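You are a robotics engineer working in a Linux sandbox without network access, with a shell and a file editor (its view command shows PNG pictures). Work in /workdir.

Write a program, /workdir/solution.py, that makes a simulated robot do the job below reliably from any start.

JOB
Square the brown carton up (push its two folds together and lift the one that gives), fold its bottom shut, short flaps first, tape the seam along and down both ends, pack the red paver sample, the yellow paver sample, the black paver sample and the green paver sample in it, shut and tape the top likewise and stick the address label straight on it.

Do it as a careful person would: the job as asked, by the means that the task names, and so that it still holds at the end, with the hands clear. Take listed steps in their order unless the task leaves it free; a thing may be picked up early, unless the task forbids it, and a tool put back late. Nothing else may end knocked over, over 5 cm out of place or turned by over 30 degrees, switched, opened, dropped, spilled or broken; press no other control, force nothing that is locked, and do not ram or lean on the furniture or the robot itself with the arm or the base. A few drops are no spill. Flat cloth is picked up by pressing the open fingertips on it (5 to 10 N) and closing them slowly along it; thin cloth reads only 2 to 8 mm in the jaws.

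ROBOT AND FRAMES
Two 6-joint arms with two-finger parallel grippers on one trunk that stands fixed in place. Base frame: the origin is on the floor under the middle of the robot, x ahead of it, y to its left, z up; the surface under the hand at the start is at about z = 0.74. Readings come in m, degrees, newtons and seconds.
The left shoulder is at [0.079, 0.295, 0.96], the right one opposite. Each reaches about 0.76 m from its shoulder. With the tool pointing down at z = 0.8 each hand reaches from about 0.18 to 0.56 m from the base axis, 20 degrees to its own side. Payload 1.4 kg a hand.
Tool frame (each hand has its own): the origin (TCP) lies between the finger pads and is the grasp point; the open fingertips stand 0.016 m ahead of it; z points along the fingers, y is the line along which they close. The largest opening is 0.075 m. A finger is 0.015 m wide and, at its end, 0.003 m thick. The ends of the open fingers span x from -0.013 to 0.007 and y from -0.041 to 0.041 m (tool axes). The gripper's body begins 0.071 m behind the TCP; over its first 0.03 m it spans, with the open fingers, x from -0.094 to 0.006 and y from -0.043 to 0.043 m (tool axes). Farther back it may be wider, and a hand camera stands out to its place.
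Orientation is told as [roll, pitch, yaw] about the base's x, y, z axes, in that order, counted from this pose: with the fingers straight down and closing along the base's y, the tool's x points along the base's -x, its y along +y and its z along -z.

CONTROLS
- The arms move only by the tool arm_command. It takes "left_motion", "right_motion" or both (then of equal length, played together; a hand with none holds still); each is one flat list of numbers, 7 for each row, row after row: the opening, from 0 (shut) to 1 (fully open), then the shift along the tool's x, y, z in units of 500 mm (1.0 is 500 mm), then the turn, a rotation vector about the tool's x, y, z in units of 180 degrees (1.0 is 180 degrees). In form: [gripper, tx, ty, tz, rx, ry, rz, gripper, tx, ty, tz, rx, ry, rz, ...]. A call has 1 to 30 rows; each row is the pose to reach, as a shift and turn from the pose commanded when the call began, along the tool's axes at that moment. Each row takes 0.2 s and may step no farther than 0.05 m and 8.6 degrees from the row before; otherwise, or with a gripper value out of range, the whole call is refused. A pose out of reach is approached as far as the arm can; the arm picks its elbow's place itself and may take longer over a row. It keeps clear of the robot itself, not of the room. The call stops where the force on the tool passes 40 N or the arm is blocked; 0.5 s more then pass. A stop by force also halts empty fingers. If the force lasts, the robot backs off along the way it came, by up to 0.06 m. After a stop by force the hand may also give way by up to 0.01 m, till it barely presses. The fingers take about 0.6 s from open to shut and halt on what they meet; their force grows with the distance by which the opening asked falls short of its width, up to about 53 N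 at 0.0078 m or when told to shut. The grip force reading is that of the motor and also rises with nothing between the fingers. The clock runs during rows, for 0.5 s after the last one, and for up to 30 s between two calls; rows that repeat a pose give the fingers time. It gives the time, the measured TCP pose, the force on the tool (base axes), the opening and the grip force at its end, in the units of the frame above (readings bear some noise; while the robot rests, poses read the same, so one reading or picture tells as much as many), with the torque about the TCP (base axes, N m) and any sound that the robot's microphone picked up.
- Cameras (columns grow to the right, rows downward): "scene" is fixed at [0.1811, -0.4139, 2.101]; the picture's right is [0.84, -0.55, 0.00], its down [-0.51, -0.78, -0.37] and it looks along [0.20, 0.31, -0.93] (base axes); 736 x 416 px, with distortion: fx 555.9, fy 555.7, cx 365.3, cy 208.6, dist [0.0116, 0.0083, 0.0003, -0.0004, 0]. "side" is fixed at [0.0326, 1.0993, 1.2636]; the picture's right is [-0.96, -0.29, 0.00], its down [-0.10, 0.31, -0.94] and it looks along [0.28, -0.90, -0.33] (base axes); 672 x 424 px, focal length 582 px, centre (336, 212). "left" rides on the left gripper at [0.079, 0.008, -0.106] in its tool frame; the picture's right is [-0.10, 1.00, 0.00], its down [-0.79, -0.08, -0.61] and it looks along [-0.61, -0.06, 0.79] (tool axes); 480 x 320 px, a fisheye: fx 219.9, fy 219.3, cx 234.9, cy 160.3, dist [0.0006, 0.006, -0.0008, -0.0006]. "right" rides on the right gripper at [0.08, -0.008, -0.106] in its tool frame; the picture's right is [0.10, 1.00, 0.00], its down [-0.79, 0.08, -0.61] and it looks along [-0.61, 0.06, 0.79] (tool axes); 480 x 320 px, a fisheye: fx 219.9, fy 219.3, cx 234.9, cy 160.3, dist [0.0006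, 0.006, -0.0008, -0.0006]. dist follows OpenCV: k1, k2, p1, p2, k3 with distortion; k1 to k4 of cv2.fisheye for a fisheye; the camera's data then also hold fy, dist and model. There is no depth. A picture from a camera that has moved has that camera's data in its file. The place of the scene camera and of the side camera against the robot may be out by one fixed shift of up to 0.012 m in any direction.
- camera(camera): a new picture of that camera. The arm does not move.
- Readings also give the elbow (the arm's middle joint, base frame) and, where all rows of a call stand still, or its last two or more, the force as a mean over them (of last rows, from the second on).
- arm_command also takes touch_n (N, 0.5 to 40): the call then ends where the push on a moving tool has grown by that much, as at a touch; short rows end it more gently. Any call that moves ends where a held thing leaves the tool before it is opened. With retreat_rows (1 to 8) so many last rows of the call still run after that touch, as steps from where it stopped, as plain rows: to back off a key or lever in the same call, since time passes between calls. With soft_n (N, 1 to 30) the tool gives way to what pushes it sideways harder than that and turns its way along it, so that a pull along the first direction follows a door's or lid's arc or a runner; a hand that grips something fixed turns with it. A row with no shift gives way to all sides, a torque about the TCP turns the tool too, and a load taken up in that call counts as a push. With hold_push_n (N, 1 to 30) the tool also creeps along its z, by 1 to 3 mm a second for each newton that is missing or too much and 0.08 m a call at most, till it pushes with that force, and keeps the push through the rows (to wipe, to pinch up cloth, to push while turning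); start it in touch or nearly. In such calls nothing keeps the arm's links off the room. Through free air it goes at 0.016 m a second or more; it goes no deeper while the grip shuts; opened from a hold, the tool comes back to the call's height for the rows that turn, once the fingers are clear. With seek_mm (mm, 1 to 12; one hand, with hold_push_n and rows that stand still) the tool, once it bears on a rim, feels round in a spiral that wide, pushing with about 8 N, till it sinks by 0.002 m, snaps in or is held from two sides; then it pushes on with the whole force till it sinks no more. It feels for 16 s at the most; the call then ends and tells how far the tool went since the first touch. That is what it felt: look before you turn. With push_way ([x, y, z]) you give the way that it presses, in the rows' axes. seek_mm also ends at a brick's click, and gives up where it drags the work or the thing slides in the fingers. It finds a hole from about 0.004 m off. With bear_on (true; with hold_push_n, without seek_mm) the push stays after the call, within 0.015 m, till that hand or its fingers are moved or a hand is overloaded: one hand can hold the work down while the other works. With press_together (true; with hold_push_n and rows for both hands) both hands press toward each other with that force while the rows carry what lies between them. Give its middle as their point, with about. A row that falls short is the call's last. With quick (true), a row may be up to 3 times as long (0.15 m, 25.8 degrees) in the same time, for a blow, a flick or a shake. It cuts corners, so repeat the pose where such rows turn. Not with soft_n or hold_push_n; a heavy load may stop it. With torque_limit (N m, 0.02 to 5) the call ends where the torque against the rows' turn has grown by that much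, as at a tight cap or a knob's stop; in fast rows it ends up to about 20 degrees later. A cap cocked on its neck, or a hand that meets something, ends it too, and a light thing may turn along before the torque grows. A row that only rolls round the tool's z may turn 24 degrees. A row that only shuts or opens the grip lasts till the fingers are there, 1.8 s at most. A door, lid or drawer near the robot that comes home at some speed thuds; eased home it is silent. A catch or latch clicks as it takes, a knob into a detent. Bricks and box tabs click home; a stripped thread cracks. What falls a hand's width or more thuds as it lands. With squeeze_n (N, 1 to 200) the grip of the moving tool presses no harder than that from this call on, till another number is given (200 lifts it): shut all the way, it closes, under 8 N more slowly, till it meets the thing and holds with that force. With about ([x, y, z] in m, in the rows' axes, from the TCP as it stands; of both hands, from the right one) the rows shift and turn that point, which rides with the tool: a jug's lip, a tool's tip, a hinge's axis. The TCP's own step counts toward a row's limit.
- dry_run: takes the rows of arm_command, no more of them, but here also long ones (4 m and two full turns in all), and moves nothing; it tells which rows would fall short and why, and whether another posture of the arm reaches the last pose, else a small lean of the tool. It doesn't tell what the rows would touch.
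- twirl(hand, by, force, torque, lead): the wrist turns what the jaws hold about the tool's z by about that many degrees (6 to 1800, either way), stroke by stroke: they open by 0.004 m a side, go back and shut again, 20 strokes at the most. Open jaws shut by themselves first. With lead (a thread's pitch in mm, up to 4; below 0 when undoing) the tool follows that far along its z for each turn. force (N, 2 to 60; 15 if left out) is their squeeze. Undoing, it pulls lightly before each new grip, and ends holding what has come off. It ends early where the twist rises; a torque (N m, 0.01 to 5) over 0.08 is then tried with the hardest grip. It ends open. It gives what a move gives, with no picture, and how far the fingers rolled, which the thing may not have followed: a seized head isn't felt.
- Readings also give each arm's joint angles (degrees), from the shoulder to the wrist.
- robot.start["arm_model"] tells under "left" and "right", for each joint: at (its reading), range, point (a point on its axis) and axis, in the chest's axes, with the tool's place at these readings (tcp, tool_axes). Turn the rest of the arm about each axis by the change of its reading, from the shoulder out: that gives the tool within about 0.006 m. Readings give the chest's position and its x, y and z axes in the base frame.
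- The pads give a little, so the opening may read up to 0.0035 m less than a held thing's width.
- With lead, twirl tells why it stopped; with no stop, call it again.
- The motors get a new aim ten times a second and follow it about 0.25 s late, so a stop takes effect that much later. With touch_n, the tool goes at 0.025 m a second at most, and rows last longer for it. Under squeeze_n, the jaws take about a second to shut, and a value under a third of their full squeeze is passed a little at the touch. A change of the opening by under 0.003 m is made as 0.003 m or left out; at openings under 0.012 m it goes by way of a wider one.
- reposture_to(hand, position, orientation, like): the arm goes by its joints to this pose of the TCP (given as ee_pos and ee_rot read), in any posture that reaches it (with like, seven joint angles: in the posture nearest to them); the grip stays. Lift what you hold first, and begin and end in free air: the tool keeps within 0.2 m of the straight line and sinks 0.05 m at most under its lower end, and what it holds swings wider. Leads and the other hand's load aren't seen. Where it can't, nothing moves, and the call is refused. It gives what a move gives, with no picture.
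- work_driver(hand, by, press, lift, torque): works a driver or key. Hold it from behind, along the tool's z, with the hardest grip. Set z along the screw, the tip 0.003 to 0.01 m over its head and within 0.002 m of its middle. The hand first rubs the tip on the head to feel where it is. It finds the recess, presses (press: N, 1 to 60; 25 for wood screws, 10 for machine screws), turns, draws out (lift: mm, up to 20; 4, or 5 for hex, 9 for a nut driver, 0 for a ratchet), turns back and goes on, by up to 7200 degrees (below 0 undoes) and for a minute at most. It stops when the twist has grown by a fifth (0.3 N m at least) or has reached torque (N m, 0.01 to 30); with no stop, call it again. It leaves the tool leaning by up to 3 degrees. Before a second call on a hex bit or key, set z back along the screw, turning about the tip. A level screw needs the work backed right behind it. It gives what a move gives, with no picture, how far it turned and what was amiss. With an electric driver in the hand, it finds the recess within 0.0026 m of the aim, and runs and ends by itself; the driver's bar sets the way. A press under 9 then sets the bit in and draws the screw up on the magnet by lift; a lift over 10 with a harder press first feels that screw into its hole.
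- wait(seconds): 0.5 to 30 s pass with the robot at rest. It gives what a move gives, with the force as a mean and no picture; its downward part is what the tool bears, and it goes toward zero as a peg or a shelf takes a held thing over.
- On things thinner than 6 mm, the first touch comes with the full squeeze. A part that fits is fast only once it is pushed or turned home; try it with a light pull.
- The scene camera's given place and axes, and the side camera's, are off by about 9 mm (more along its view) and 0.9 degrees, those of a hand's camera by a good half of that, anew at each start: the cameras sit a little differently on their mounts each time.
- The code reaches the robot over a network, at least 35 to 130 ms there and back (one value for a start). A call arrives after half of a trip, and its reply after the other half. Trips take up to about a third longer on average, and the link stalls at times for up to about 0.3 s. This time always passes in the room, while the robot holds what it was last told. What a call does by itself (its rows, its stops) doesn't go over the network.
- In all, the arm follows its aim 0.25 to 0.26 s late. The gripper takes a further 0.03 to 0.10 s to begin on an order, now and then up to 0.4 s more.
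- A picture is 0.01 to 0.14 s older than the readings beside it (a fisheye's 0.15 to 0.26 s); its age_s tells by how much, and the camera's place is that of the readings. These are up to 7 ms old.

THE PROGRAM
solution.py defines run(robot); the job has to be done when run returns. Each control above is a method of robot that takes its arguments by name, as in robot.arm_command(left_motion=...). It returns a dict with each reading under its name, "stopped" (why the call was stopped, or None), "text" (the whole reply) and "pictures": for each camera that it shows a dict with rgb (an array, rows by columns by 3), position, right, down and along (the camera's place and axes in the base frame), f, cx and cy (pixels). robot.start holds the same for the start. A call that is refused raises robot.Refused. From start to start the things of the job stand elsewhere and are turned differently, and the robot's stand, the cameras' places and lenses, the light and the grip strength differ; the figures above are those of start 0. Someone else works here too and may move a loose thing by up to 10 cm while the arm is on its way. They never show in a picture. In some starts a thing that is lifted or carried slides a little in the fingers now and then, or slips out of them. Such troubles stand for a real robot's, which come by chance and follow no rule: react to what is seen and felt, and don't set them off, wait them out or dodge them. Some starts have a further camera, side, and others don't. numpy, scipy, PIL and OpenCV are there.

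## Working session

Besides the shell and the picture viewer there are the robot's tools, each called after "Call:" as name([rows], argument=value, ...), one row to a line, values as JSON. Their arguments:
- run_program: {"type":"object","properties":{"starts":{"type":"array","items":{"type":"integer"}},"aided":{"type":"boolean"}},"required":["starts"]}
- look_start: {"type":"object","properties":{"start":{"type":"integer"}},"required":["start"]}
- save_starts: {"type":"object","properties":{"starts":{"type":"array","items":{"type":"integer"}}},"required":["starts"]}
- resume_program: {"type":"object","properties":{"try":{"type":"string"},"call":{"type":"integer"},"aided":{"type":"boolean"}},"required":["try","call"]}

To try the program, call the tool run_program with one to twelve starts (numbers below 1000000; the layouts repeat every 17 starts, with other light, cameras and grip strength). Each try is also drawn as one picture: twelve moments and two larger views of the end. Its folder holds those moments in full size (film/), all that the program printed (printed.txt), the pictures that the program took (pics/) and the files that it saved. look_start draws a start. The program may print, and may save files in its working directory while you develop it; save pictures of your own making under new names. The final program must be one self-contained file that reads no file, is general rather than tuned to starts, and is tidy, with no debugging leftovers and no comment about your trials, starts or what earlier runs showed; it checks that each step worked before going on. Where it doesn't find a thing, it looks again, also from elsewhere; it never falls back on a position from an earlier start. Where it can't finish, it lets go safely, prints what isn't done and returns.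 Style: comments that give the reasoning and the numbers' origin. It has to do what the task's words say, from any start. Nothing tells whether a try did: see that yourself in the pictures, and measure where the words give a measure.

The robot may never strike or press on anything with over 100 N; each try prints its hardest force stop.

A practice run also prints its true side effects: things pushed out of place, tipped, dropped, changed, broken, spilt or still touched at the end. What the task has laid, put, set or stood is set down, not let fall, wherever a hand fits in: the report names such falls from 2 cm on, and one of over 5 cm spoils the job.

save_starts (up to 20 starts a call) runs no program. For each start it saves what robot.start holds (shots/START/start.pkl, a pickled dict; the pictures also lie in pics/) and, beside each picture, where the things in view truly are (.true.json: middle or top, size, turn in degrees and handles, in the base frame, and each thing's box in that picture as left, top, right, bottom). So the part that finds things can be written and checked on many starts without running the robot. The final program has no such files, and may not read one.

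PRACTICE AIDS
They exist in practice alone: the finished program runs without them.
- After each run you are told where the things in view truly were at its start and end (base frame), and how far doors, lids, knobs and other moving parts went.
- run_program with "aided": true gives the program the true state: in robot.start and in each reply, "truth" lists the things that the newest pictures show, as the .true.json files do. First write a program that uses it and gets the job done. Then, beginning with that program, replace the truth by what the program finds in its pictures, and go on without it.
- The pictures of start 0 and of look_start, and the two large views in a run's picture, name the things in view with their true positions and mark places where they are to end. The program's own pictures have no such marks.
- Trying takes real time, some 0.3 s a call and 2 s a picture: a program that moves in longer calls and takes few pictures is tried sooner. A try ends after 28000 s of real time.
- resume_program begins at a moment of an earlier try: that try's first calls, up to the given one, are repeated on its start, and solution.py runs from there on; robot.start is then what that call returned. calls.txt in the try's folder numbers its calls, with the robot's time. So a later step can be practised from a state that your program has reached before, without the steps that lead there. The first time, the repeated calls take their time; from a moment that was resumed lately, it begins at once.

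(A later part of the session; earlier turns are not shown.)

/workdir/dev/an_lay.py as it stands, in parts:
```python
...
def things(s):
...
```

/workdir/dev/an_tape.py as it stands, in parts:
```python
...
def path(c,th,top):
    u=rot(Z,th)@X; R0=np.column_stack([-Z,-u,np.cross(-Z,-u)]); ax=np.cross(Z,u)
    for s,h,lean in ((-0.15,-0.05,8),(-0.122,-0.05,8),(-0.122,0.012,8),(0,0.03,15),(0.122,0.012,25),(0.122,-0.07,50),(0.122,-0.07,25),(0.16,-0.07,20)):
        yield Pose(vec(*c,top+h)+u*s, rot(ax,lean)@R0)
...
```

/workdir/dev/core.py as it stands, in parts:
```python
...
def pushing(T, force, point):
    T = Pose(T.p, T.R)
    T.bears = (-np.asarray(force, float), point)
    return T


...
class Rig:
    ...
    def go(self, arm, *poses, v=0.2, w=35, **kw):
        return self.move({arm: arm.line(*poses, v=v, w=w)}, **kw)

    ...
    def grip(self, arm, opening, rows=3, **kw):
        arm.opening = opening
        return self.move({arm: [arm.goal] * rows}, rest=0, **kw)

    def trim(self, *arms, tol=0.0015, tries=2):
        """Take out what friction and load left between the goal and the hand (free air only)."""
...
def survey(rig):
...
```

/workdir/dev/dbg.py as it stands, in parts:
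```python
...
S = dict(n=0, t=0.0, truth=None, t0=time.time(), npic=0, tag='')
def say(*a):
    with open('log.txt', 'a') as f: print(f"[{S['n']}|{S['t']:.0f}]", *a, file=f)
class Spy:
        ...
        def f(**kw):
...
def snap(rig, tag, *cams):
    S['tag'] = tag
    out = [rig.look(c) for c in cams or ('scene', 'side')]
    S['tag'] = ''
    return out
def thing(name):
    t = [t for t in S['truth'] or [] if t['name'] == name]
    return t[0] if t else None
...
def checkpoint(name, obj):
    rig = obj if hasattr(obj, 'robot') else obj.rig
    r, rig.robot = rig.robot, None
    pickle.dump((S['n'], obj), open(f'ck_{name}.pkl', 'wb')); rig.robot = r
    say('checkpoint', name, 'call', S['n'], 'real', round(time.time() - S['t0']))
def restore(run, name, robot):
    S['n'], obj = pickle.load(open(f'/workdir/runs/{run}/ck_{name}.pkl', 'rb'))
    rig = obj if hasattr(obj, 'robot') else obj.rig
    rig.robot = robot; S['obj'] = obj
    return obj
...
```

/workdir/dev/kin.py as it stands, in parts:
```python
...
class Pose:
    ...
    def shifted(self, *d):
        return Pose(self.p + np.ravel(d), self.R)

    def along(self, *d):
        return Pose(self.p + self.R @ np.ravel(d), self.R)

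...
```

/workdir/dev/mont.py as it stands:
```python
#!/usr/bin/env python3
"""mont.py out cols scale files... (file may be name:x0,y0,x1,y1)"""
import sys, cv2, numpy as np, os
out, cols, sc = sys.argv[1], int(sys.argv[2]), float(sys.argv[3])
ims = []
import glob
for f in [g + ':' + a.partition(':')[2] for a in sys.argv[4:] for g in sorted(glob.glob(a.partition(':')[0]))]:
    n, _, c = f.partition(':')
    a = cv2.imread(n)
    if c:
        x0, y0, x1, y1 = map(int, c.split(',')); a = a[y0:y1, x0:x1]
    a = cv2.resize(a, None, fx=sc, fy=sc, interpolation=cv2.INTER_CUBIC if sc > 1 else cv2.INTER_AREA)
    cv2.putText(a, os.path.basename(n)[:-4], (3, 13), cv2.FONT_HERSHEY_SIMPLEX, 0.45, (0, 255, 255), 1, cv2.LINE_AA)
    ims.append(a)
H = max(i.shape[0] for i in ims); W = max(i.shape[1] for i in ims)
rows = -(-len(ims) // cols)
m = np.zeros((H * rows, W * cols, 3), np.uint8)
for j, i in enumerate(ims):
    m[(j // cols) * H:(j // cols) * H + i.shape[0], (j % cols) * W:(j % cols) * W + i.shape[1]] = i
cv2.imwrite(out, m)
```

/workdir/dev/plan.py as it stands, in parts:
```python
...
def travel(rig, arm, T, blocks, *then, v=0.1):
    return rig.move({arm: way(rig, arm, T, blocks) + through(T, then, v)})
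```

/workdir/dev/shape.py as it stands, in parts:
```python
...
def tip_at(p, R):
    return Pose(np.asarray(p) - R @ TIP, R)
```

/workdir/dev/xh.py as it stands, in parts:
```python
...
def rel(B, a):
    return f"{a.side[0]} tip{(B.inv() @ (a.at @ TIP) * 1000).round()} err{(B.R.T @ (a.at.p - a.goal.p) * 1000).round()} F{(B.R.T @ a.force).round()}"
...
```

Call:
resume_program(try="055_start9", call=453, aided=true)

```text
start 9: the program ran to its end; ended at 780 s after 21 calls; force stops 0; side effects: sc label is still touched; picture: runs/059_start9/film.png
truly, at the start (base frame, m): brown carton middle [0.41, -0.025, 0.742], turned -90.0 degrees; paver sample middle [0.312, 0.151, 0.757], turned -53.0 degrees; brown carton inside top [0.368, -0.025, 0.818], turned -90.0 degrees; paver sample middle [0.493, 0.338, 0.757], turned -121.0 degrees; paver sample middle [0.422, 0.204, 0.757], turned -15.0 degrees; paver sample middle [0.299, 0.344, 0.757], turned 126.0 degrees; address label middle [0.53, 0.22, 0.815], turned -90.0 degrees; brown carton left bottom flap middle [0.328, 0.01, 0.748], turned to 0.0 degrees (shut 90.0, open 0.0); brown carton front bottom flap middle [0.324, -0.025, 0.742], turned to 0.0 degrees (shut 90.0, open 0.0); brown carton back bottom flap middle [0.324, -0.175, 0.751], turned to 0.0 degrees (shut 90.0, open 0.0); brown carton left wall middle [0.41, 0.01, 0.748], turned to 2.0 degrees (shut 90.0, open 0.0); brown carton back wall middle [0.41, -0.175, 0.751], turned to 178.0 degrees (shut 90.0, open 0.0); brown carton left top flap middle [0.492, 0.01, 0.748], turned to 0.0 degrees (shut 90.0, open 0.0); brown carton front top flap middle [0.496, -0.025, 0.742], turned to 0.0 degrees (shut 90.0, open 0.0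); label feeder middle [0.556, 0.22, 0.777], turned -90.0 degrees; brown carton back top flap middle [0.496, -0.175, 0.751], turned to 0.0 degrees (shut 90.0, open 0.0)
truly, at the end (base frame, m): brown carton middle [0.458, -0.07, 0.79], turned -53.0 degrees; address label middle [0.414, -0.101, 0.921], turned -144.0 degrees; red tape gun middle [0.415, -0.572, 0.769], turned 49.0 degrees; brown carton left top flap middle [0.356, -0.059, 0.834], turned to 90.0 degrees (shut 90.0, open 0.0); brown carton front top flap middle [0.427, -0.093, 0.838], turned to 90.2 degrees (shut 90.0, open 0.0); brown carton back top flap middle [0.369, -0.144, 0.838], turned to 90.3 degrees (shut 90.0, open 0.0); brown carton right top flap middle [0.441, -0.179, 0.834], turned to 90.0 degrees (shut 90.0, open 0.0); brown carton left wall middle [0.332, -0.029, 0.79], turned to 87.4 degrees (shut 90.0, open 0.0); brown carton back wall middle [0.339, -0.167, 0.79], turned to 92.6 degrees (shut 90.0, open 0.0); brown carton left bottom flap middle [0.356, -0.059, 0.745], turned to 89.7 degrees (shut 90.0, open 0.0); brown carton front bottom flap middle [0.427, -0.093, 0.742], turned to 90.0 degrees (shut 90.0, open 0.0); brown carton right wall middle [0.465, -0.208, 0.79], turned to 87.4 degrees (shut 90.0, open 0.0); label feeder middle [0.556, 0.22, 0.777], turned -90.0 degrees; cement brick middle [0.765, -0.525, 0.845], turned -92.0 degrees; cement brick middle [0.76, -0.52, 0.775], turned -87.0 degrees; leaflet middle [0.799, -0.12, 0.873], turned -90.0 degrees
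truly, parts that move: brown carton left bottom flap turns from 90 (shut) to 0 (open) degrees: 0 at the start, 0 to 89.7 on the way, 89.7 at the end; brown carton front bottom flap turns from 90 (shut) to 0 (open) degrees: 0 at the start, 0 to 90 on the way, 90 at the end; brown carton back bottom flap turns from 90 (shut) to 0 (open) degrees: 0 at the start, 0 to 0 on the way, 0 at the end; brown carton left wall turns from 90 (shut) to 0 (open) degrees: 2 at the start, 2 to 87.4 on the way, 87.4 at the end; brown carton back wall turns from 90 (shut) to 0 (open) degrees: 178 at the start, 92.6 to 178 on the way, 92.6 at the end; brown carton left top flap turns from 90 (shut) to 0 (open) degrees: 0 at the start, 0 to 90 on the way, 90 at the end; brown carton front top flap turns from 90 (shut) to 0 (open) degrees: 0 at the start, 0 to 90.2 on the way, 90.2 at the end; brown carton back top flap turns from 90 (shut) to 0 (open) degrees: 0 at the start, 0 to 90.3 on the way, 90.3 at the end
```

```bash
cd /workdir; d=$(ls -d runs/*|tail -1); cat $d/log.txt | cut -c1-250; rm v/a.png; python dev/mont.py v/a.png 4 0.8 "$d/p*left.png" "$d/p*side.png:100,60,580,380"
```

```text
[457|764] before l at(0.4275 0.2255 0.8251 | 61.8 -0.1 -89.4) err[-0.1  2.5 -1.5] 0.6d F[-2.  0.  1.] w29.6 {'centre': [0.53, 0.22, 0.815], 'size': [0.076, 0.114, 0.0], 'yaw': -90.0, 'tilt': 0, 'foot_top_z': [0.814, 0.816]}
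[461|769] in l at(0.4796 0.2236 0.8207 | 61.7 0.6 -90.3) err[-0.1  0.6 -0.9] 0.8d F[-1.  2.  1.] w29.6 {'centre': [0.53, 0.22, 0.815], 'size': [0.076, 0.114, 0.0], 'yaw': -90.0, 'tilt': 0, 'foot_top_z': [0.814, 0.816]}
[464|771] grip l at(0.4822 0.2232 0.8303 | 63.8 0.2 -89.6) err[2.6 0.2 8.7] 1.9d F[-4.  0.  4.] w0.3 {'centre': [0.532, 0.22, 0.824], 'size': [0.076, 0.114, 0.0], 'yaw': -90.0, 'tilt': 0, 'foot_top_z': [0.815, 0.832]}
[467|774] peel l at(0.4669 0.2253 0.8578 | 61.4 0.0 -89.4) err[-0.7  2.3 -3.8] 0.9d F[ 0.  0. -1.] w0.3 {'centre': [0.515, 0.224, 0.837], 'size': [0.076, 0.114, 0.0], 'yaw': -90.0, 'tilt': 23, 'foot_top_z': [0.815, 0.859]}
[470|777] free l at(0.4185 0.2248 0.9112 | 61.9 -0.3 -89.7) err[ 0.9  1.8 -0.4] 0.5d F[0. 0. 1.] w0.3 {'centre': [0.459, 0.222, 0.877], 'size': [0.076, 0.114, 0.0], 'yaw': -90.0, 'tilt': 42, 'foot_top_z': [0.841, 0.913]}
[474|780] over l at(0.3939 -0.0611 0.9565 | 62.1 0.3 -143.5) err[-0.4 -1.2 -0.1] 0.4d F[-1.  2.  0.] w0.3 {'centre': [0.414, -0.101, 0.921], 'size': [0.076, 0.114, 0.0], 'yaw': -144.0, 'tilt': 41, 'foot_top_z': [0.886, 0.957]}
[474|780] checkpoint held call 474 real 88
[474|780] end real 88
```

View /workdir/v/a.png

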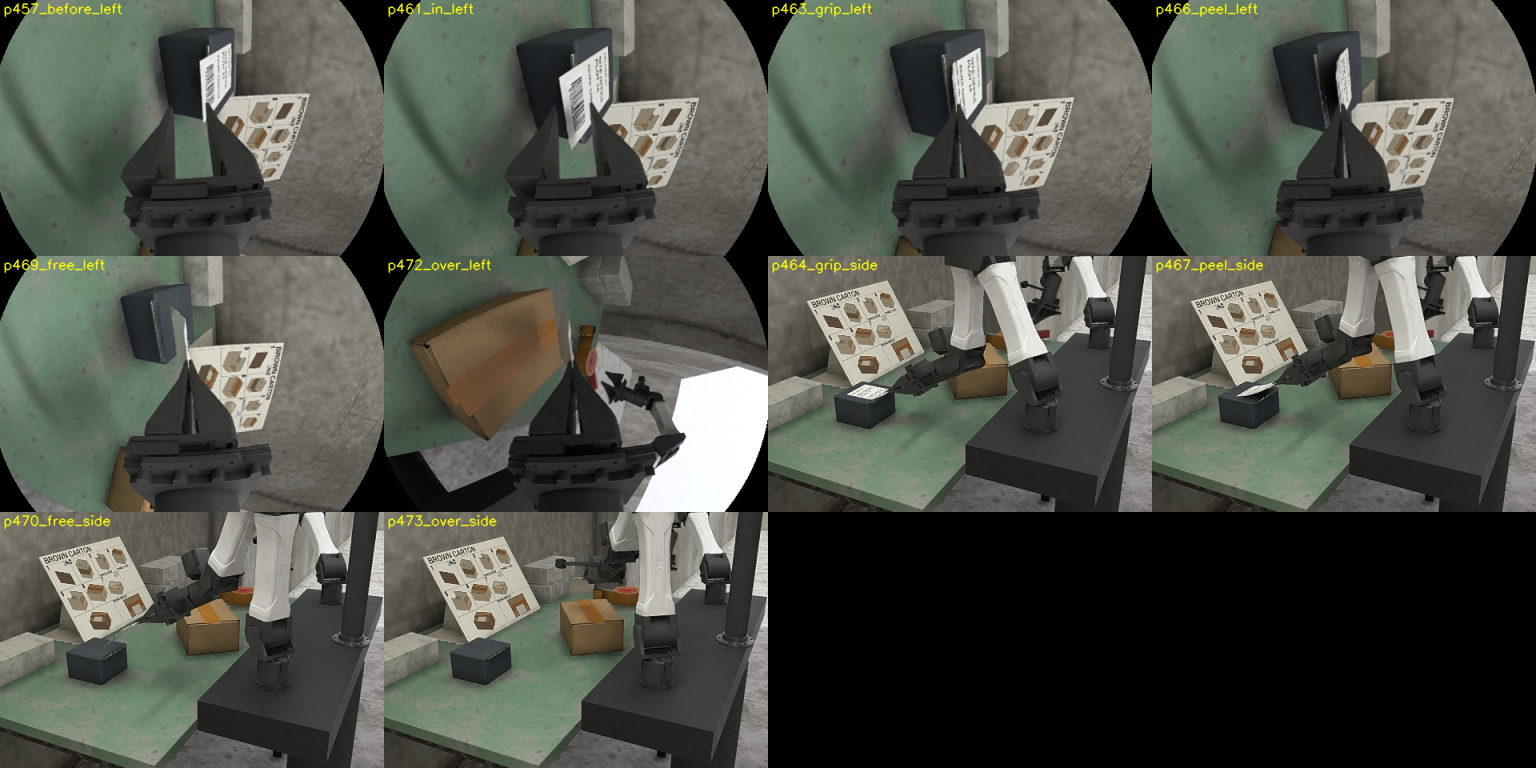

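```bash
cd /workdir
cat > solution.py <<'EOF'
import sys
sys.path.insert(0, '/workdir/dev')
from t_top import *
@guarded
def run(robot):
    rig = restore('059_start9', 'held', robot); L, R = rig.arms
    B = Pose((0.399, -0.118, 0.74), rot(Z, -53.2)); H = 0.100
    blk = [(B @ Pose((0, 0, 0.052)), vec(0.115, 0.08, 0.052))]
    def see(tag, *cam):
        snap(rig, tag, *cam); t = thing('address label'); say(tag, rel(B, L), rel(B, R), t and ((1000 * (B.inv() @ t['centre'])).round(), t['yaw'], t['tilt'], t['foot_top_z']))
    on = lambda h, d=28: B @ tip_at((0.058 - np.sqrt(0.097 ** 2 - min(h, 0.064) ** 2), 0.032, H + h), aim(0, d, 90))
    dab = lambda x, h, f=0, y=0.028: pushing(B @ tip_at((x, y, H + 0.002 + h), aim(130, 55, 15)), -f * Z, TIP)
    R.opening = 0
    travel(rig, R, dab(0.09, 0.08), blk)
    rig.go(L, on(0.075)); rig.trim(L)
    rig.go(L, on(0.064), on(0.055), on(0.045), v=0.03); see('touch', 'right', 'left')
    rig.go(L, on(0.03), on(0.018), on(0.006), v=0.03); see('low', 'right', 'left')
    rig.go(R, dab(0.045, 0.02), dab(0.045, 0), dab(0.045, 0, 6), v=0.06); see('dab', 'left')
    rig.go(R, dab(-0.012, 0, 6), v=0.03); see('stroke', 'left')
    checkpoint('laid', rig)
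    rig.grip(L, 0.12); L.carried = np.zeros((0, 4))
    rig.go(L, on(0.009).shifted(B.R @ vec(-0.035, 0, 0)), v=0.02); see('out', 'left')
    rig.go(L, L.goal.along(0, 0, -0.05).shifted(0, 0, 0.03))
    rig.go(R, dab(-0.055, 0, 6), v=0.03); rig.go(R, dab(-0.055, 0.05)); see('end', 'left')
    rig.go(R, dab(0.09, 0.1)); see('done', 'right', 'left')
    checkpoint('label', rig)
EOF
python dev/fake.py
```

```text
                                                                                              ^
ValueError: The truth value of an array with more than one element is ambiguous. Use a.any() or a.all()

[] calls 1 t 4
```

Call:
resume_program(try="059_start9", call=474, aided=true)

```text
start 9: the program ran to its end; ended at 817 s after 25 calls; force stops 0; side effects: none; picture: runs/060_start9/film.png
truly, at the start (base frame, m): brown carton middle [0.41, -0.025, 0.742], turned -90.0 degrees; paver sample middle [0.312, 0.151, 0.757], turned -53.0 degrees; brown carton inside top [0.368, -0.025, 0.818], turned -90.0 degrees; paver sample middle [0.493, 0.338, 0.757], turned -121.0 degrees; paver sample middle [0.422, 0.204, 0.757], turned -15.0 degrees; paver sample middle [0.299, 0.344, 0.757], turned 126.0 degrees; address label middle [0.53, 0.22, 0.815], turned -90.0 degrees; brown carton left bottom flap middle [0.328, 0.01, 0.748], turned to 0.0 degrees (shut 90.0, open 0.0); brown carton front bottom flap middle [0.324, -0.025, 0.742], turned to 0.0 degrees (shut 90.0, open 0.0); brown carton back bottom flap middle [0.324, -0.175, 0.751], turned to 0.0 degrees (shut 90.0, open 0.0); brown carton left wall middle [0.41, 0.01, 0.748], turned to 2.0 degrees (shut 90.0, open 0.0); brown carton back wall middle [0.41, -0.175, 0.751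], turned to 178.0 degrees (shut 90.0, open 0.0); brown carton left top flap middle [0.492, 0.01, 0.748], turned to 0.0 degrees (shut 90.0, open 0.0); brown carton front top flap middle [0.496, -0.025, 0.742], turned to 0.0 degrees (shut 90.0, open 0.0); label feeder middle [0.556, 0.22, 0.777], turned -90.0 degrees; brown carton back top flap middle [0.496, -0.175, 0.751], turned to 0.0 degrees (shut 90.0, open 0.0)
truly, at the end (base frame, m): brown carton middle [0.457, -0.07, 0.79], turned -53.0 degrees; paver sample middle [0.401, -0.19, 0.765], turned -146.0 degrees; address label middle [0.421, -0.104, 0.84], turned -144.0 degrees; brown carton left top flap middle [0.355, -0.058, 0.834], turned to 89.9 degrees (shut 90.0, open 0.0); brown carton right top flap middle [0.441, -0.178, 0.834], turned to 89.9 degrees (shut 90.0, open 0.0); brown carton left wall middle [0.331, -0.029, 0.79], turned to 87.4 degrees (shut 90.0, open 0.0); brown carton front top flap middle [0.427, -0.093, 0.838], turned to 90.2 degrees (shut 90.0, open 0.0); brown carton back top flap middle [0.369, -0.144, 0.838], turned to 90.1 degrees (shut 90.0, open 0.0); brown carton right wall middle [0.465, -0.208, 0.79], turned to 87.4 degrees (shut 90.0, open 0.0); brown carton back wall middle [0.338, -0.167, 0.79], turned to 92.6 degrees (shut 90.0, open 0.0); brown carton right bottom flap middle [0.441, -0.178, 0.745], turned to 89.7 degrees (shut 90.0, open 0.0); brown carton front bottom flap middle [0.427, -0.092, 0.742], turned to 90.0 degrees (shut 90.0, open 0.0); label feeder middle [0.556, 0.22, 0.777], turned -90.0 degrees; leaflet middle [0.799, -0.12, 0.873], turned -90.0 degrees; red tape gun middle [0.415, -0.572, 0.769], turned 49.0 degrees
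truly, parts that move: brown carton left bottom flap turns from 90 (shut) to 0 (open) degrees: 0 at the start, 0 to 89.7 on the way, 89.7 at the end; brown carton front bottom flap turns from 90 (shut) to 0 (open) degrees: 0 at the start, 0 to 90 on the way, 90 at the end; brown carton back bottom flap turns from 90 (shut) to 0 (open) degrees: 0 at the start, 0 to 0 on the way, 0 at the end; brown carton left wall turns from 90 (shut) to 0 (open) degrees: 2 at the start, 2 to 87.4 on the way, 87.4 at the end; brown carton back wall turns from 90 (shut) to 0 (open) degrees: 178 at the start, 92.6 to 178 on the way, 92.6 at the end; brown carton left top flap turns from 90 (shut) to 0 (open) degrees: 0 at the start, 0 to 90 on the way, 89.9 at the end; brown carton front top flap turns from 90 (shut) to 0 (open) degrees: 0 at the start, 0 to 90.2 on the way, 90.2 at the end; brown carton back top flap turns from 90 (shut) to 0 (open) degrees: 0 at the start, 0 to 90.3 on the way, 90.1 at the end
```

```bash
cd /workdir; d=$(ls -d runs/*|tail -1); cat $d/log.txt | cut -c1-250; rm v/a.png; python dev/mont.py v/a.png 4 1.2 "$d/p*left.png:80,0,400,220" "$d/p*right.png:80,0,400,220"
```

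```text
[482|794] touch l tip[-27.  32. 146.] err[ 1. -0.  1.] F[-1. -1.  1.] r tip[ 90.  30. 176.] err[-0.  2. -6.] F[ 1.  1. -1.] (array([ 10.,  26., 126.]), -144.0, 29, [0.839, 0.893])
[485|797] low l tip[-37.  32. 111.] err[ 2. -0.  5.] F[-1. -1.  1.] r tip[ 90.  30. 176.] err[-0.  2. -6.] F[-1.  1. -1.] (array([  5.,  26., 109.]), -144.0, 0, [0.839, 0.858])
[487|801] dab l tip[-37.  32. 111.] err[ 2. -0.  5.] F[-0. -1.  1.] r tip[ 48.  27. 104.] err[ 3. -1.  2.] F[-1. -1.  8.] (array([  5.,  26., 109.]), -144.0, 0, [0.839, 0.858])
[489|804] stroke l tip[-37.  32. 111.] err[ 2. -0.  5.] F[-3. -1.  2.] r tip[ 23.  32. 103.] err[34.  4.  2.] F[ 5. -4. 10.] (array([  5.,  26., 109.]), -144.0, 0, [0.839, 0.858])
[489|804] checkpoint laid call 489 real 165
[492|809] out l tip[-73.  33. 107.] err[ 1.  1. -2.] F[ 1. -0. -1.] r tip[ 16.  33. 104.] err[27.  4.  2.] F[ 4. -4.  7.] (array([  3.,  27., 100.]), -144.0, 0, [0.84, 0.84])
[496|814] end l tip[-114.   31.  167.] err[ 3. -1.  5.] F[-0.  0.  2.] r tip[-51.  28. 150.] err[ 4.  0. -2.] F[2. 1. 1.] (array([  2.,  26., 100.]), -144.0, 0, [0.84, 0.84])
[499|816] done l tip[-114.   31.  167.] err[ 3. -1.  5.] F[-0. -0.  0.] r tip[ 93.  27. 203.] err[ 3. -1.  1.] F[-1. -1. -1.] (array([  2.,  26., 100.]), -144.0, 0, [0.84, 0.84])
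[499|816] checkpoint label call 499 real 208
[499|816] end real 208
```

View /workdir/v/a.png

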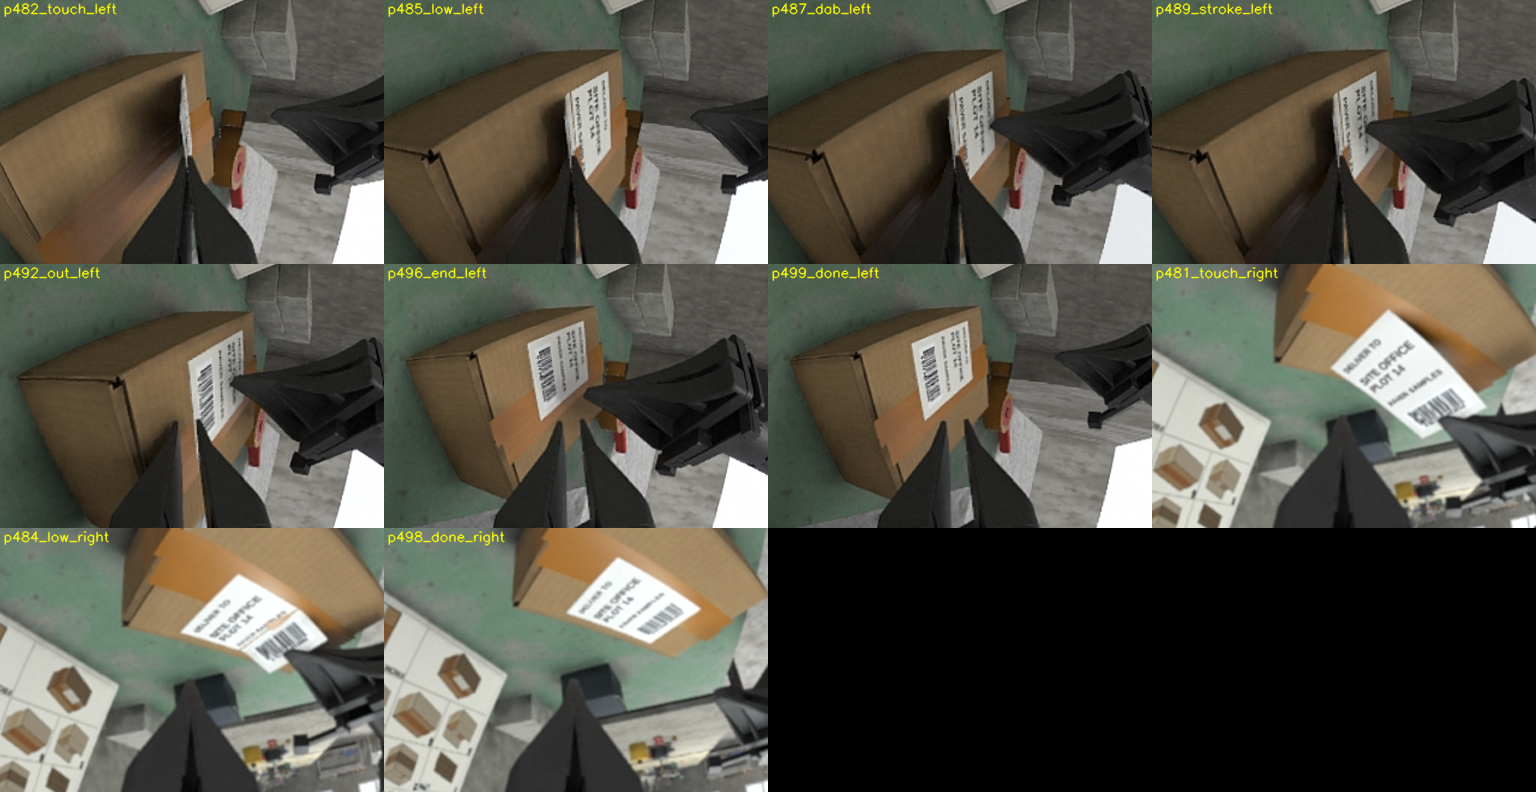

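```bash
cd /workdir
python dev/mont.py v/a.png 4 0.68 "shots/*/pics/000_scene.png:130,0,736,416"; cat dev/cam.py dev/reg.py; cat dev/an_lay.py | head -20; sed -i "s/if k not in ('text', 'truth', 'pictures', 'time_s', 'taken') and v and not any(w in k for w in \(.*\))\]/if k not in ('text', 'truth', 'pictures', 'time_s', 'taken') and not any(w in k for w in \1) and v]/" dev/dbg.py; python dev/fake.py
```

```text
import cv2
from kin import *

TABLE = 0.74


class Picture:
    """A picture with its lens and its pose (x right, y down, z along the view)."""

    def __init__(self, d):
        self.rgb = np.asarray(d['rgb'])
        self.f = vec(d['f'], d.get('fy', d['f']))
        self.c = vec(d['cx'], d['cy'])
        self.fisheye = d.get('model') == 'fisheye'
        self.dist = np.asarray(d.get('dist', np.zeros(5)), float)
        axes = Rot.from_matrix(np.column_stack([d['right'], d['down'], d['along']])).as_matrix()
        self.pose = Pose(d['position'], axes)
        self.size = self.rgb.shape[1::-1]

    def lens(self, P):
        """Pixels of points given in the camera's own frame."""
        x, y, z = P[..., 0], P[..., 1], P[..., 2]
        k = self.dist
        if self.fisheye:
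            r = np.hypot(x, y) + 1e-12
            a = np.arctan2(r, z)
            a2 = a * a
            s = a * (1 + a2 * (k[0] + a2 * (k[1] + a2 * (k[2] + a2 * k[3])))) / r
            u, v = x * s, y * s
        else:
            z = np.maximum(z, 1e-3)
            x, y = x / z, y / z
            r2 = np.minimum(x * x + y * y, 1.5)
            s = 1 + r2 * (k[0] + r2 * (k[1] + r2 * k[4]))
            u = x * s + 2 * k[2] * x * y + k[3] * (r2 + 2 * x * x)
            v = y * s + k[2] * (r2 + 2 * y * y) + 2 * k[3] * x * y
        return np.stack([u, v], -1) * self.f + self.c

    def project(self, P, pose=None):
        pose = pose or self.pose
        return self.lens((np.asarray(P, float) - pose.p) @ pose.R)

    def local_rays(self, uv):
        uv = np.asarray(uv, float)
        want = (uv - self.c) / self.f
        n = want.copy()
        for _ in range(5):
            if self.fisheye:
                a = np.linalg.norm(n, axis=-1, keepdims=True) + 1e-12
                d = np.concatenate([n * np.sin(a) / a, np.cos(a)], -1)
            else:
                d = np.concatenate([n, np.ones_like(n[..., :1])], -1)
            n = n + want - (self.lens(d) - self.c) / self.f
        return d / np.linalg.norm(d, axis=-1, keepdims=True)

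    def on_level(self, uv, z, pose=None):
        pose = pose or self.pose
        d = self.local_rays(uv) @ pose.R.T
        return pose.p + d * ((z - pose.p[2]) / d[..., 2])[..., None]

    def sample(self, image, P, pose=None):
        uv = self.project(P, pose).astype(np.float32)
        return cv2.remap(image, uv[..., 0], uv[..., 1], cv2.INTER_LINEAR)


class Grid:
    """A map of the table: rows run along base x, columns along base y."""

    def __init__(self, step=0.002, x=(0.15, 0.90), y=(-0.80, 0.55)):
        self.step, self.origin = step, vec(x[0], y[0])
        self.xy = np.stack(np.meshgrid(np.arange(*x, step), np.arange(*y, step), indexing='ij'), -1)

    def points(self, z):
        return np.concatenate([self.xy, np.full(self.xy.shape[:2] + (1,), z)], -1)

    def world(self, rc, z):
        xy = self.origin + np.asarray(rc, float) * self.step
        return np.concatenate([xy, np.full(xy.shape[:-1] + (1,), z)], -1)

    def cell(self, P):
        return (np.asarray(P)[..., :2] - self.origin) / self.step
from cam import *
from scipy.optimize import least_squares


def blur(a, s):
    return cv2.GaussianBlur(a, (0, 0), s)


def disc(r):
    return cv2.getStructuringElement(cv2.MORPH_ELLIPSE, (2 * r + 1, 2 * r + 1))


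def erode(m, r):
    return cv2.erode(m.astype(np.uint8), disc(r)) > 0


def dilate(m, r):
    return cv2.dilate(m.astype(np.uint8), disc(r)) > 0


def log_colour(rgb):
    """Log brightness, green against magenta, and red against blue: a colour cast only shifts them."""
    L = np.log(rgb.astype(np.float32) + 6)
    return np.stack([L.mean(-1), L[..., 1] - (L[..., 0] + L[..., 2]) / 2, L[..., 0] - L[..., 2]], -1)


def table_mask(C):
    """Where a map shows the bare table: its green paint and the grey patches worn into it."""
    S = blur(C, 1.0)
    green = (S[..., 1] > 0.11) & (S[..., 0] > 3.9) & (np.abs(S[..., 2]) < 0.45)
    if green.sum() < 300:
        return green
    L, g, rb = np.median(S[green], 0)
    near = blur(green.astype(np.float32), 12) > 0.08
    ok = (np.abs(S[..., 0] - L) < 0.33) & (S[..., 1] > g - 0.27) & (S[..., 1] < g + 0.12) & (np.abs(S[..., 2] - rb - 0.04) < 0.17)
    ok = cv2.morphologyEx((ok & near).astype(np.uint8), cv2.MORPH_CLOSE, disc(2))
    return erode(ok, 3)


def texture(picture, grid, pose=None):
    pose = pose or picture.pose
    P = grid.points(TABLE)
    C = log_colour(picture.sample(picture.rgb, P, pose))
    mask = table_mask(C)
    rise = pose.p[2] - TABLE
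    if picture.fisheye:
        mask &= np.linalg.norm(P[..., :2] - pose.p[:2], axis=-1) < 1.6 * rise
    w = mask.astype(np.float32)
    F = []
    for k, fine, coarse in ((0, 0.9, 4.0), (1, 1.3, 7.0)):
        d = blur(C[..., k] * w, fine) / (blur(w, fine) + 1e-6) - blur(C[..., k] * w, coarse) / (blur(w, coarse) + 1e-6)
        s = d[mask].std() if mask.any() else 1.0
        F.append(np.clip(d / s, -3, 3) * w)
    return np.stack(F, -1), mask


def match_patches(F, mask, ref, half, reach, stride):
    """Cells of F and the cells of ref that look like them."""
    out = []
    n = half + reach
    ref = cv2.copyMakeBorder(ref, n, n, n, n, cv2.BORDER_CONSTANT)
    for r in range(half, F.shape[0] - half, stride):
        for c in range(half, F.shape[1] - half, stride):
            m = mask[r - half:r + half + 1, c - half:c + half + 1]
            if m.mean() < 0.5:
                continue
            t = F[r - half:r + half + 1, c - half:c + half + 1]
            s = cv2.matchTemplate(ref[r:r + 2 * n + 1, c:c + 2 * n + 1], t, cv2.TM_CCORR)
            e = cv2.matchTemplate((ref[r:r + 2 * n + 1, c:c + 2 * n + 1] ** 2).sum(-1), m.astype(np.float32), cv2.TM_CCORR)
            s = s / np.sqrt((t * t).sum() * np.maximum(e, m.sum() * 0.8))
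            i, j = np.unravel_index(s.argmax(), s.shape)
            if s[i, j] < 0.3 or not (0 < i < 2 * reach and 0 < j < 2 * reach):
                continue
            di = (s[i + 1, j] - s[i - 1, j]) / (4 * s[i, j] - 2 * s[i + 1, j] - 2 * s[i - 1, j])
            dj = (s[i, j + 1] - s[i, j - 1]) / (4 * s[i, j] - 2 * s[i, j + 1] - 2 * s[i, j - 1])
            mr, mc = np.argwhere(m).mean(0) - half
            out.append((r + mr, c + mc, r + mr + i + di - reach, c + mc + j + dj - reach, s[i, j]))
    return np.array(out).reshape(-1, 5)


def nudged(pose, x):
    return Pose(pose.p + x[:3], from_rotvec(x[3:6]) @ pose.R)


def locate(picture, ref, grid, guess=None, near=False):
    """True pose of a hand camera over the table map ref, and the pairs (pixel, table point) behind it."""
    guess = guess or picture.pose
    pose = guess
    for half, reach, stride, tol in ((12, 6, 12, 0.003), (12, 3, 10, 0.0018)) if near else ((16, 28, 14, 0.008), (12, 8, 12, 0.003)):
        F, mask = texture(picture, grid, pose)
        m = match_patches(F, mask, ref, half, reach, stride)
        if len(m) < 8:
            return None
        uv = picture.project(grid.world(m[:, :2], TABLE), pose)
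        P = grid.world(m[:, 2:4], TABLE)
        keep = np.ones(len(m), bool)
        if reach > 10:
            _, inl = cv2.estimateAffinePartial2D(m[:, :2].copy(), m[:, 2:4].copy(), ransacReprojThreshold=tol / grid.step)
            keep = inl.ravel() > 0
        rays = picture.local_rays(uv)

        def miss(x):
            T = nudged(guess, x)
            d = rays @ T.R.T
            return (T.p + d * ((TABLE - T.p[2]) / d[:, 2])[:, None] - P)[:, :2]
        x = np.r_[pose.p - guess.p, rotvec(pose.R @ guess.R.T)]
        x = least_squares(lambda x: np.r_[miss(x)[keep].ravel() / tol * 2, x[:3] / 0.03, x[3:] / 0.12], x, loss='cauchy', x_scale=0.01).x
        pose = nudged(guess, x)
        err = np.linalg.norm(miss(x), axis=1)
        keep = err < tol
    return pose, uv[keep], P[keep], len(m), np.median(err)
import sys; sys.path.insert(0,'/workdir/dev')
from kin import *
import json, glob, pickle, cv2
def things(s):
    out=[]
    def add(L):
        for t in L:
            if 'size' in t and 'centre' in t and not any(o['name']==t['name'] and np.linalg.norm(np.subtract(o['centre'],t['centre']))<0.02 for o in out): out.append(t)
    for f in glob.glob(f'/workdir/shots/{s}/pics/*.true.json'):
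        t=json.load(open(f)); add(t if isinstance(t,list) else t['things'])
    for f in glob.glob(f'/workdir/runs/00[45]_start{s}/log.pkl'):
        for e in pickle.load(open(f,'rb')): add(e['truth'])
    return out
if __name__=='__main__':
  tiles=[]
  for s in range(17):
    im=np.full((260,440,3),255,np.uint8)
    px=lambda p:(int((0.5-p[1])*340),int((0.9-p[0])*340))
    for x in np.arange(0.2,0.9,0.1): cv2.line(im,px((x,1)),px((x,-1)),(225,225,225))
    for y in np.arange(-0.7,0.5,0.1): cv2.line(im,px((0,y)),px((1,y)),(225,225,225) if abs(y)>0.01 else (150,150,150))
[('run:14', {'right': 26}, 0.017, 7), ('run:15', {'left': 28}, 0.001, 9), ('run:15', {'left': 28}, 0.013, 10), ('run:15', {'left': 28}, 0.013, 12), ('run:16', {'left': 28}, 0.021, 14), ('run:18', {'right': 36}, -0.016, 20), ('run:19', {'right': 55}, -0.021, 23), ('run:21', {'left': 28}, -0.015, 24), ('run:22', {'left': 28}, 0.029, 27)] calls 15 t 34
```

View /workdir/v/a.png

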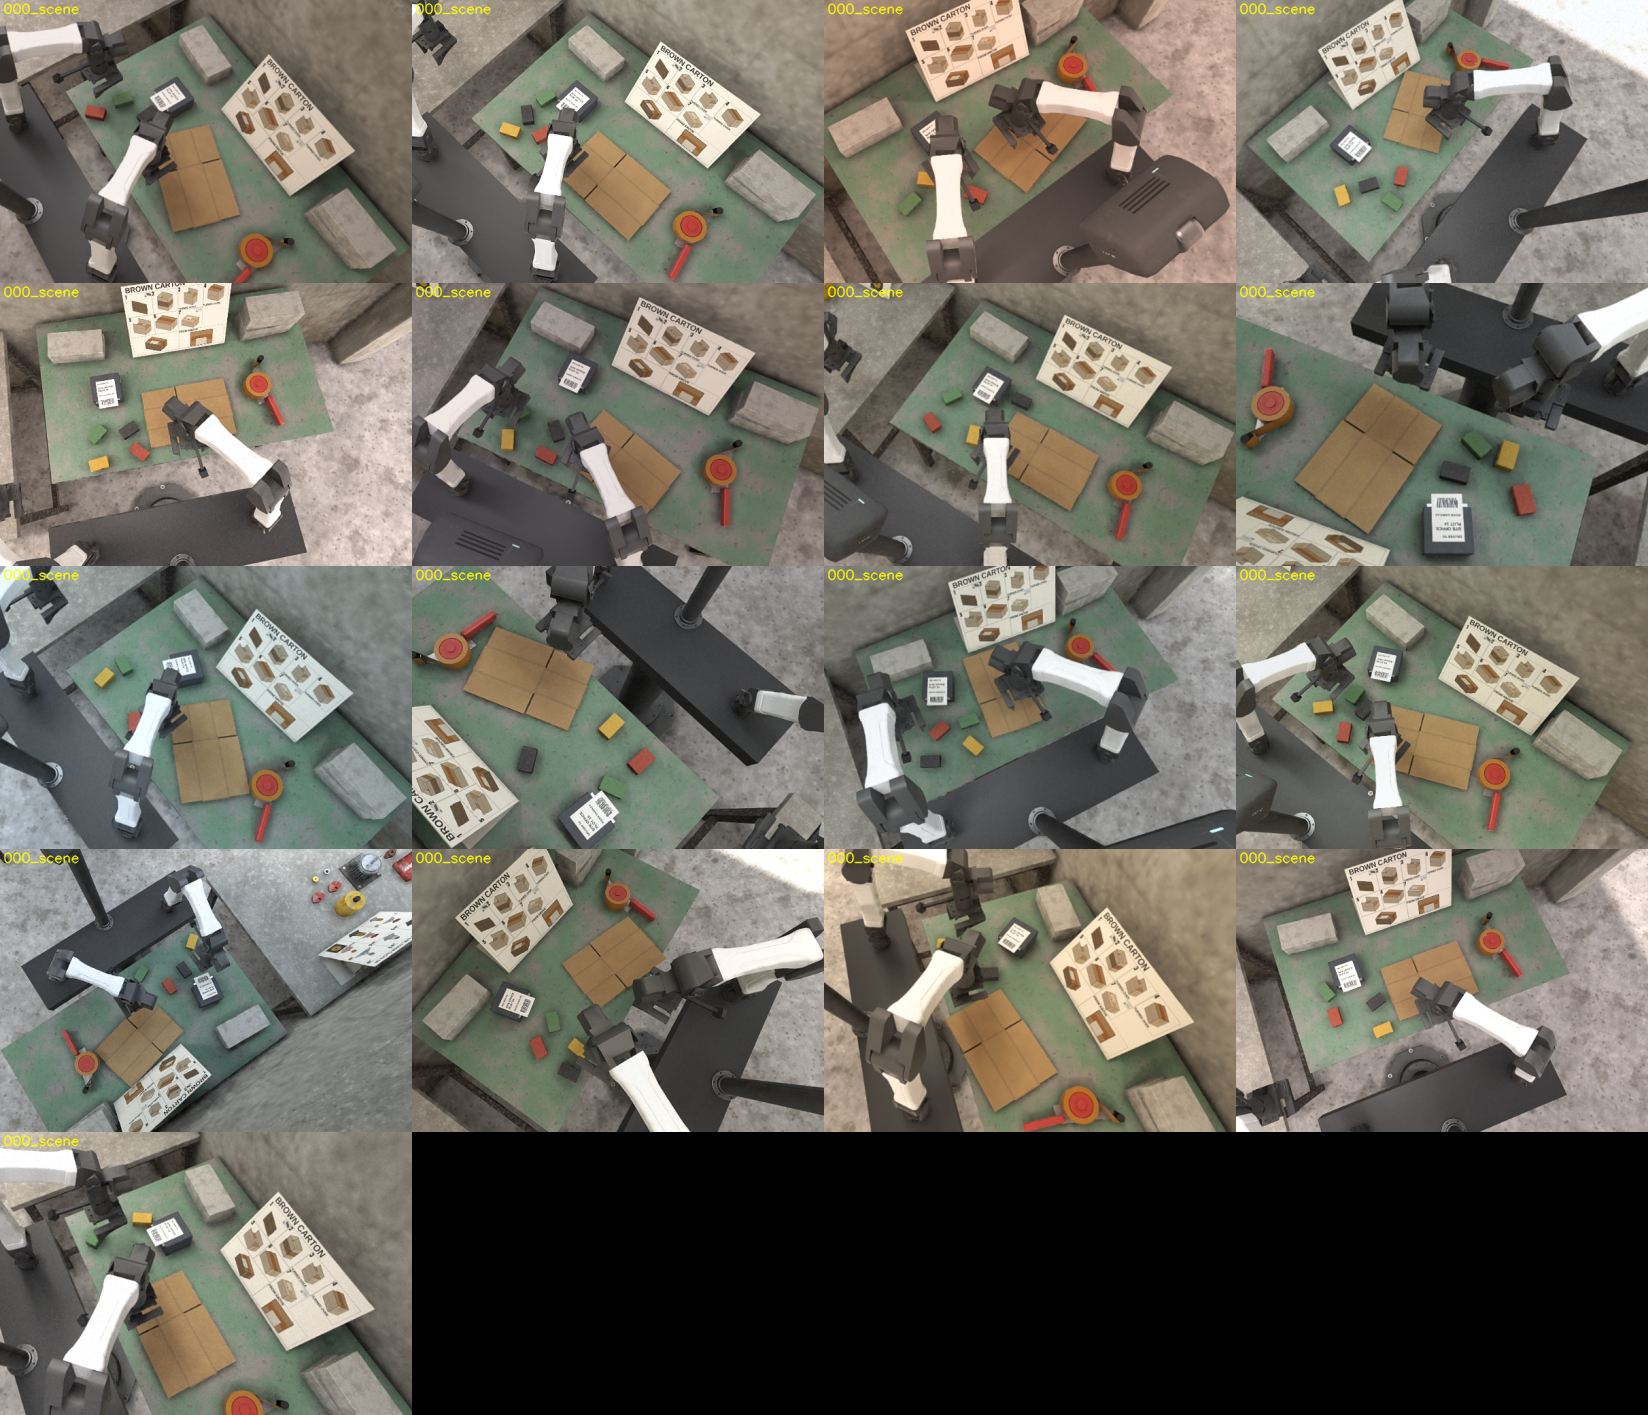

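```bash
cd /workdir; cat > solution.py <<'EOF'
import sys
sys.path.insert(0, '/workdir/dev')
from core import *
from dbg import *
@guarded
def run(robot):
    rig = Rig(robot)
    truths = []
    look = rig.look
    def spy(c):
        p = look(c); truths.append(S['truth']); return p
    rig.look = spy
    t = time.process_time()
    scene, shots, (used, rms) = survey(rig)
    del rig.look
    say('cal', used, (rms * 1000).round(1), 'cpu', round(time.process_time() - t, 1), [a.offset.round(1) for a in rig.arms])
    side = rig.look('side') if 'side' in robot.start['pictures'] else None
    pickle.dump((scene, [shots[a] for a in rig.arms], truths), open('survey.pkl', 'wb'))
    checkpoint('cal', rig)
EOF
python - <<'EOF'
import sys; sys.path.insert(0,'/workdir/dev')
from an_lay import *
for s in range(17):
    t=things(s); f=lambda n:[(round(u['centre'][0],2),round(u['centre'][1],2),int(u['yaw'])) for u in t if u['name']==n]
    print(s,'C',*f('brown carton'),'G',*f('red tape gun'),'F',*f('label feeder'),'P',*f('paver sample'),'B',*f('leaflet'))
EOF
```

```text
0 C (0.52, -0.1, -109) G (0.48, -0.53, 10) F (0.61, 0.12, -90) P (0.32, 0.24, -135) (0.34, -0.01, 6) (0.49, 0.12, -85) (0.44, 0.23, 75) B
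1 C (0.46, -0.17, -90) G (0.48, -0.58, 10) F (0.61, 0.07, -90) P (0.41, 0.08, 72) (0.34, 0.18, -156) (0.43, 0.18, 142) (0.54, 0.18, -102) B
2 C (0.4, -0.16, -66) G (0.52, -0.47, -3) F (0.61, 0.22, -95) P (0.37, 0.21, 87) (0.36, 0.07, -89) (0.61, -0.03, 124) (0.49, 0.2, 22) B (0.81, -0.17, -89)
3 C (0.38, -0.11, -6) G (0.43, -0.5, 14) F (0.56, 0.13, -114) P (0.4, 0.19, -162) (0.28, 0.1, -66) (0.3, 0.27, 157) (0.38, 0.07, 174) B (0.75, -0.27, -94)
4 C (0.41, -0.07, -67) G F (0.6, 0.18, -64) P (0.29, 0.13, 121) (0.32, 0.26, -134) (0.41, 0.12, -91) (0.44, 0.19, -84) B
5 C (0.49, -0.1, -78) G (0.42, -0.44, -5) F (0.5, 0.23, -101) P (0.37, 0.1, -90) (0.25, 0.32, 38) (0.34, 0.2, 92) (0.24, 0.01, -154) B (0.75, -0.21, -84)
6 C (0.5, -0.16, -110) G F P (0.54, 0.23, 59) (0.41, 0.15, -96) (0.4, 0.24, 97) (0.55, 0.12, 46) B
7 C (0.34, -0.11, -78) G (0.49, -0.45, -6) F (0.57, 0.2, -55) P (0.31, 0.13, -97) (0.29, 0.27, -113) (0.41, 0.09, -107) (0.38, 0.26, 12) B
8 C G F P (0.5, 0.28, 89) (0.38, 0.11, -178) (0.5, 0.1, 18) (0.61, 0.28, -70) B
9 C (0.41, -0.03, -90) G (0.43, -0.43, 10) F (0.56, 0.22, -90) P (0.31, 0.15, -53) (0.49, 0.34, -121) (0.42, 0.2, -15) (0.3, 0.34, 126) B
10 C (0.34, -0.13, -76) G F (0.56, 0.09, -87) P (0.3, 0.09, -58) (0.44, 0.19, -41) (0.43, 0.09, 20) (0.4, 0.29, 11) B
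11 C (0.49, -0.1, -66) G F P (0.39, 0.13, 28) (0.51, 0.34, 62) (0.46, 0.24, 148) (0.35, 0.23, -84) B
12 C (0.51, -0.07, -90) G (0.53, -0.48, 10) F (0.66, 0.17, -90) P (0.38, 0.08, 131) (0.36, 0.25, 7) (0.48, 0.11, 24) (0.48, 0.24, 40) B
13 C (0.4, -0.08, -106) G (0.47, -0.5, 17) F (0.62, 0.13, -91) P (0.29, 0.1, -2) (0.28, 0.26, 114) (0.39, 0.11, 134) (0.39, 0.27, 55) B
14 C (0.51, -0.17, -90) G F P (0.41, 0.2, -22) (0.45, 0.02, 109) (0.68, -0.06, 4) (0.54, 0.19, 59) B
15 C (0.39, -0.22, -10) G (0.43, -0.57, 26) F (0.58, 0.04, -66) P (0.42, 0.19, 123) (0.33, 0.12, -87) (0.43, 0.0, 9) (0.33, 0.03, 153) B
16 C (0.49, -0.19, -121) G (0.49, -0.52, 30) F (0.59, 0.04, -116) P (0.3, -0.01, -38) (0.32, 0.21, 101) (0.42, 0.01, 20) (0.41, 0.21, 171) B
```

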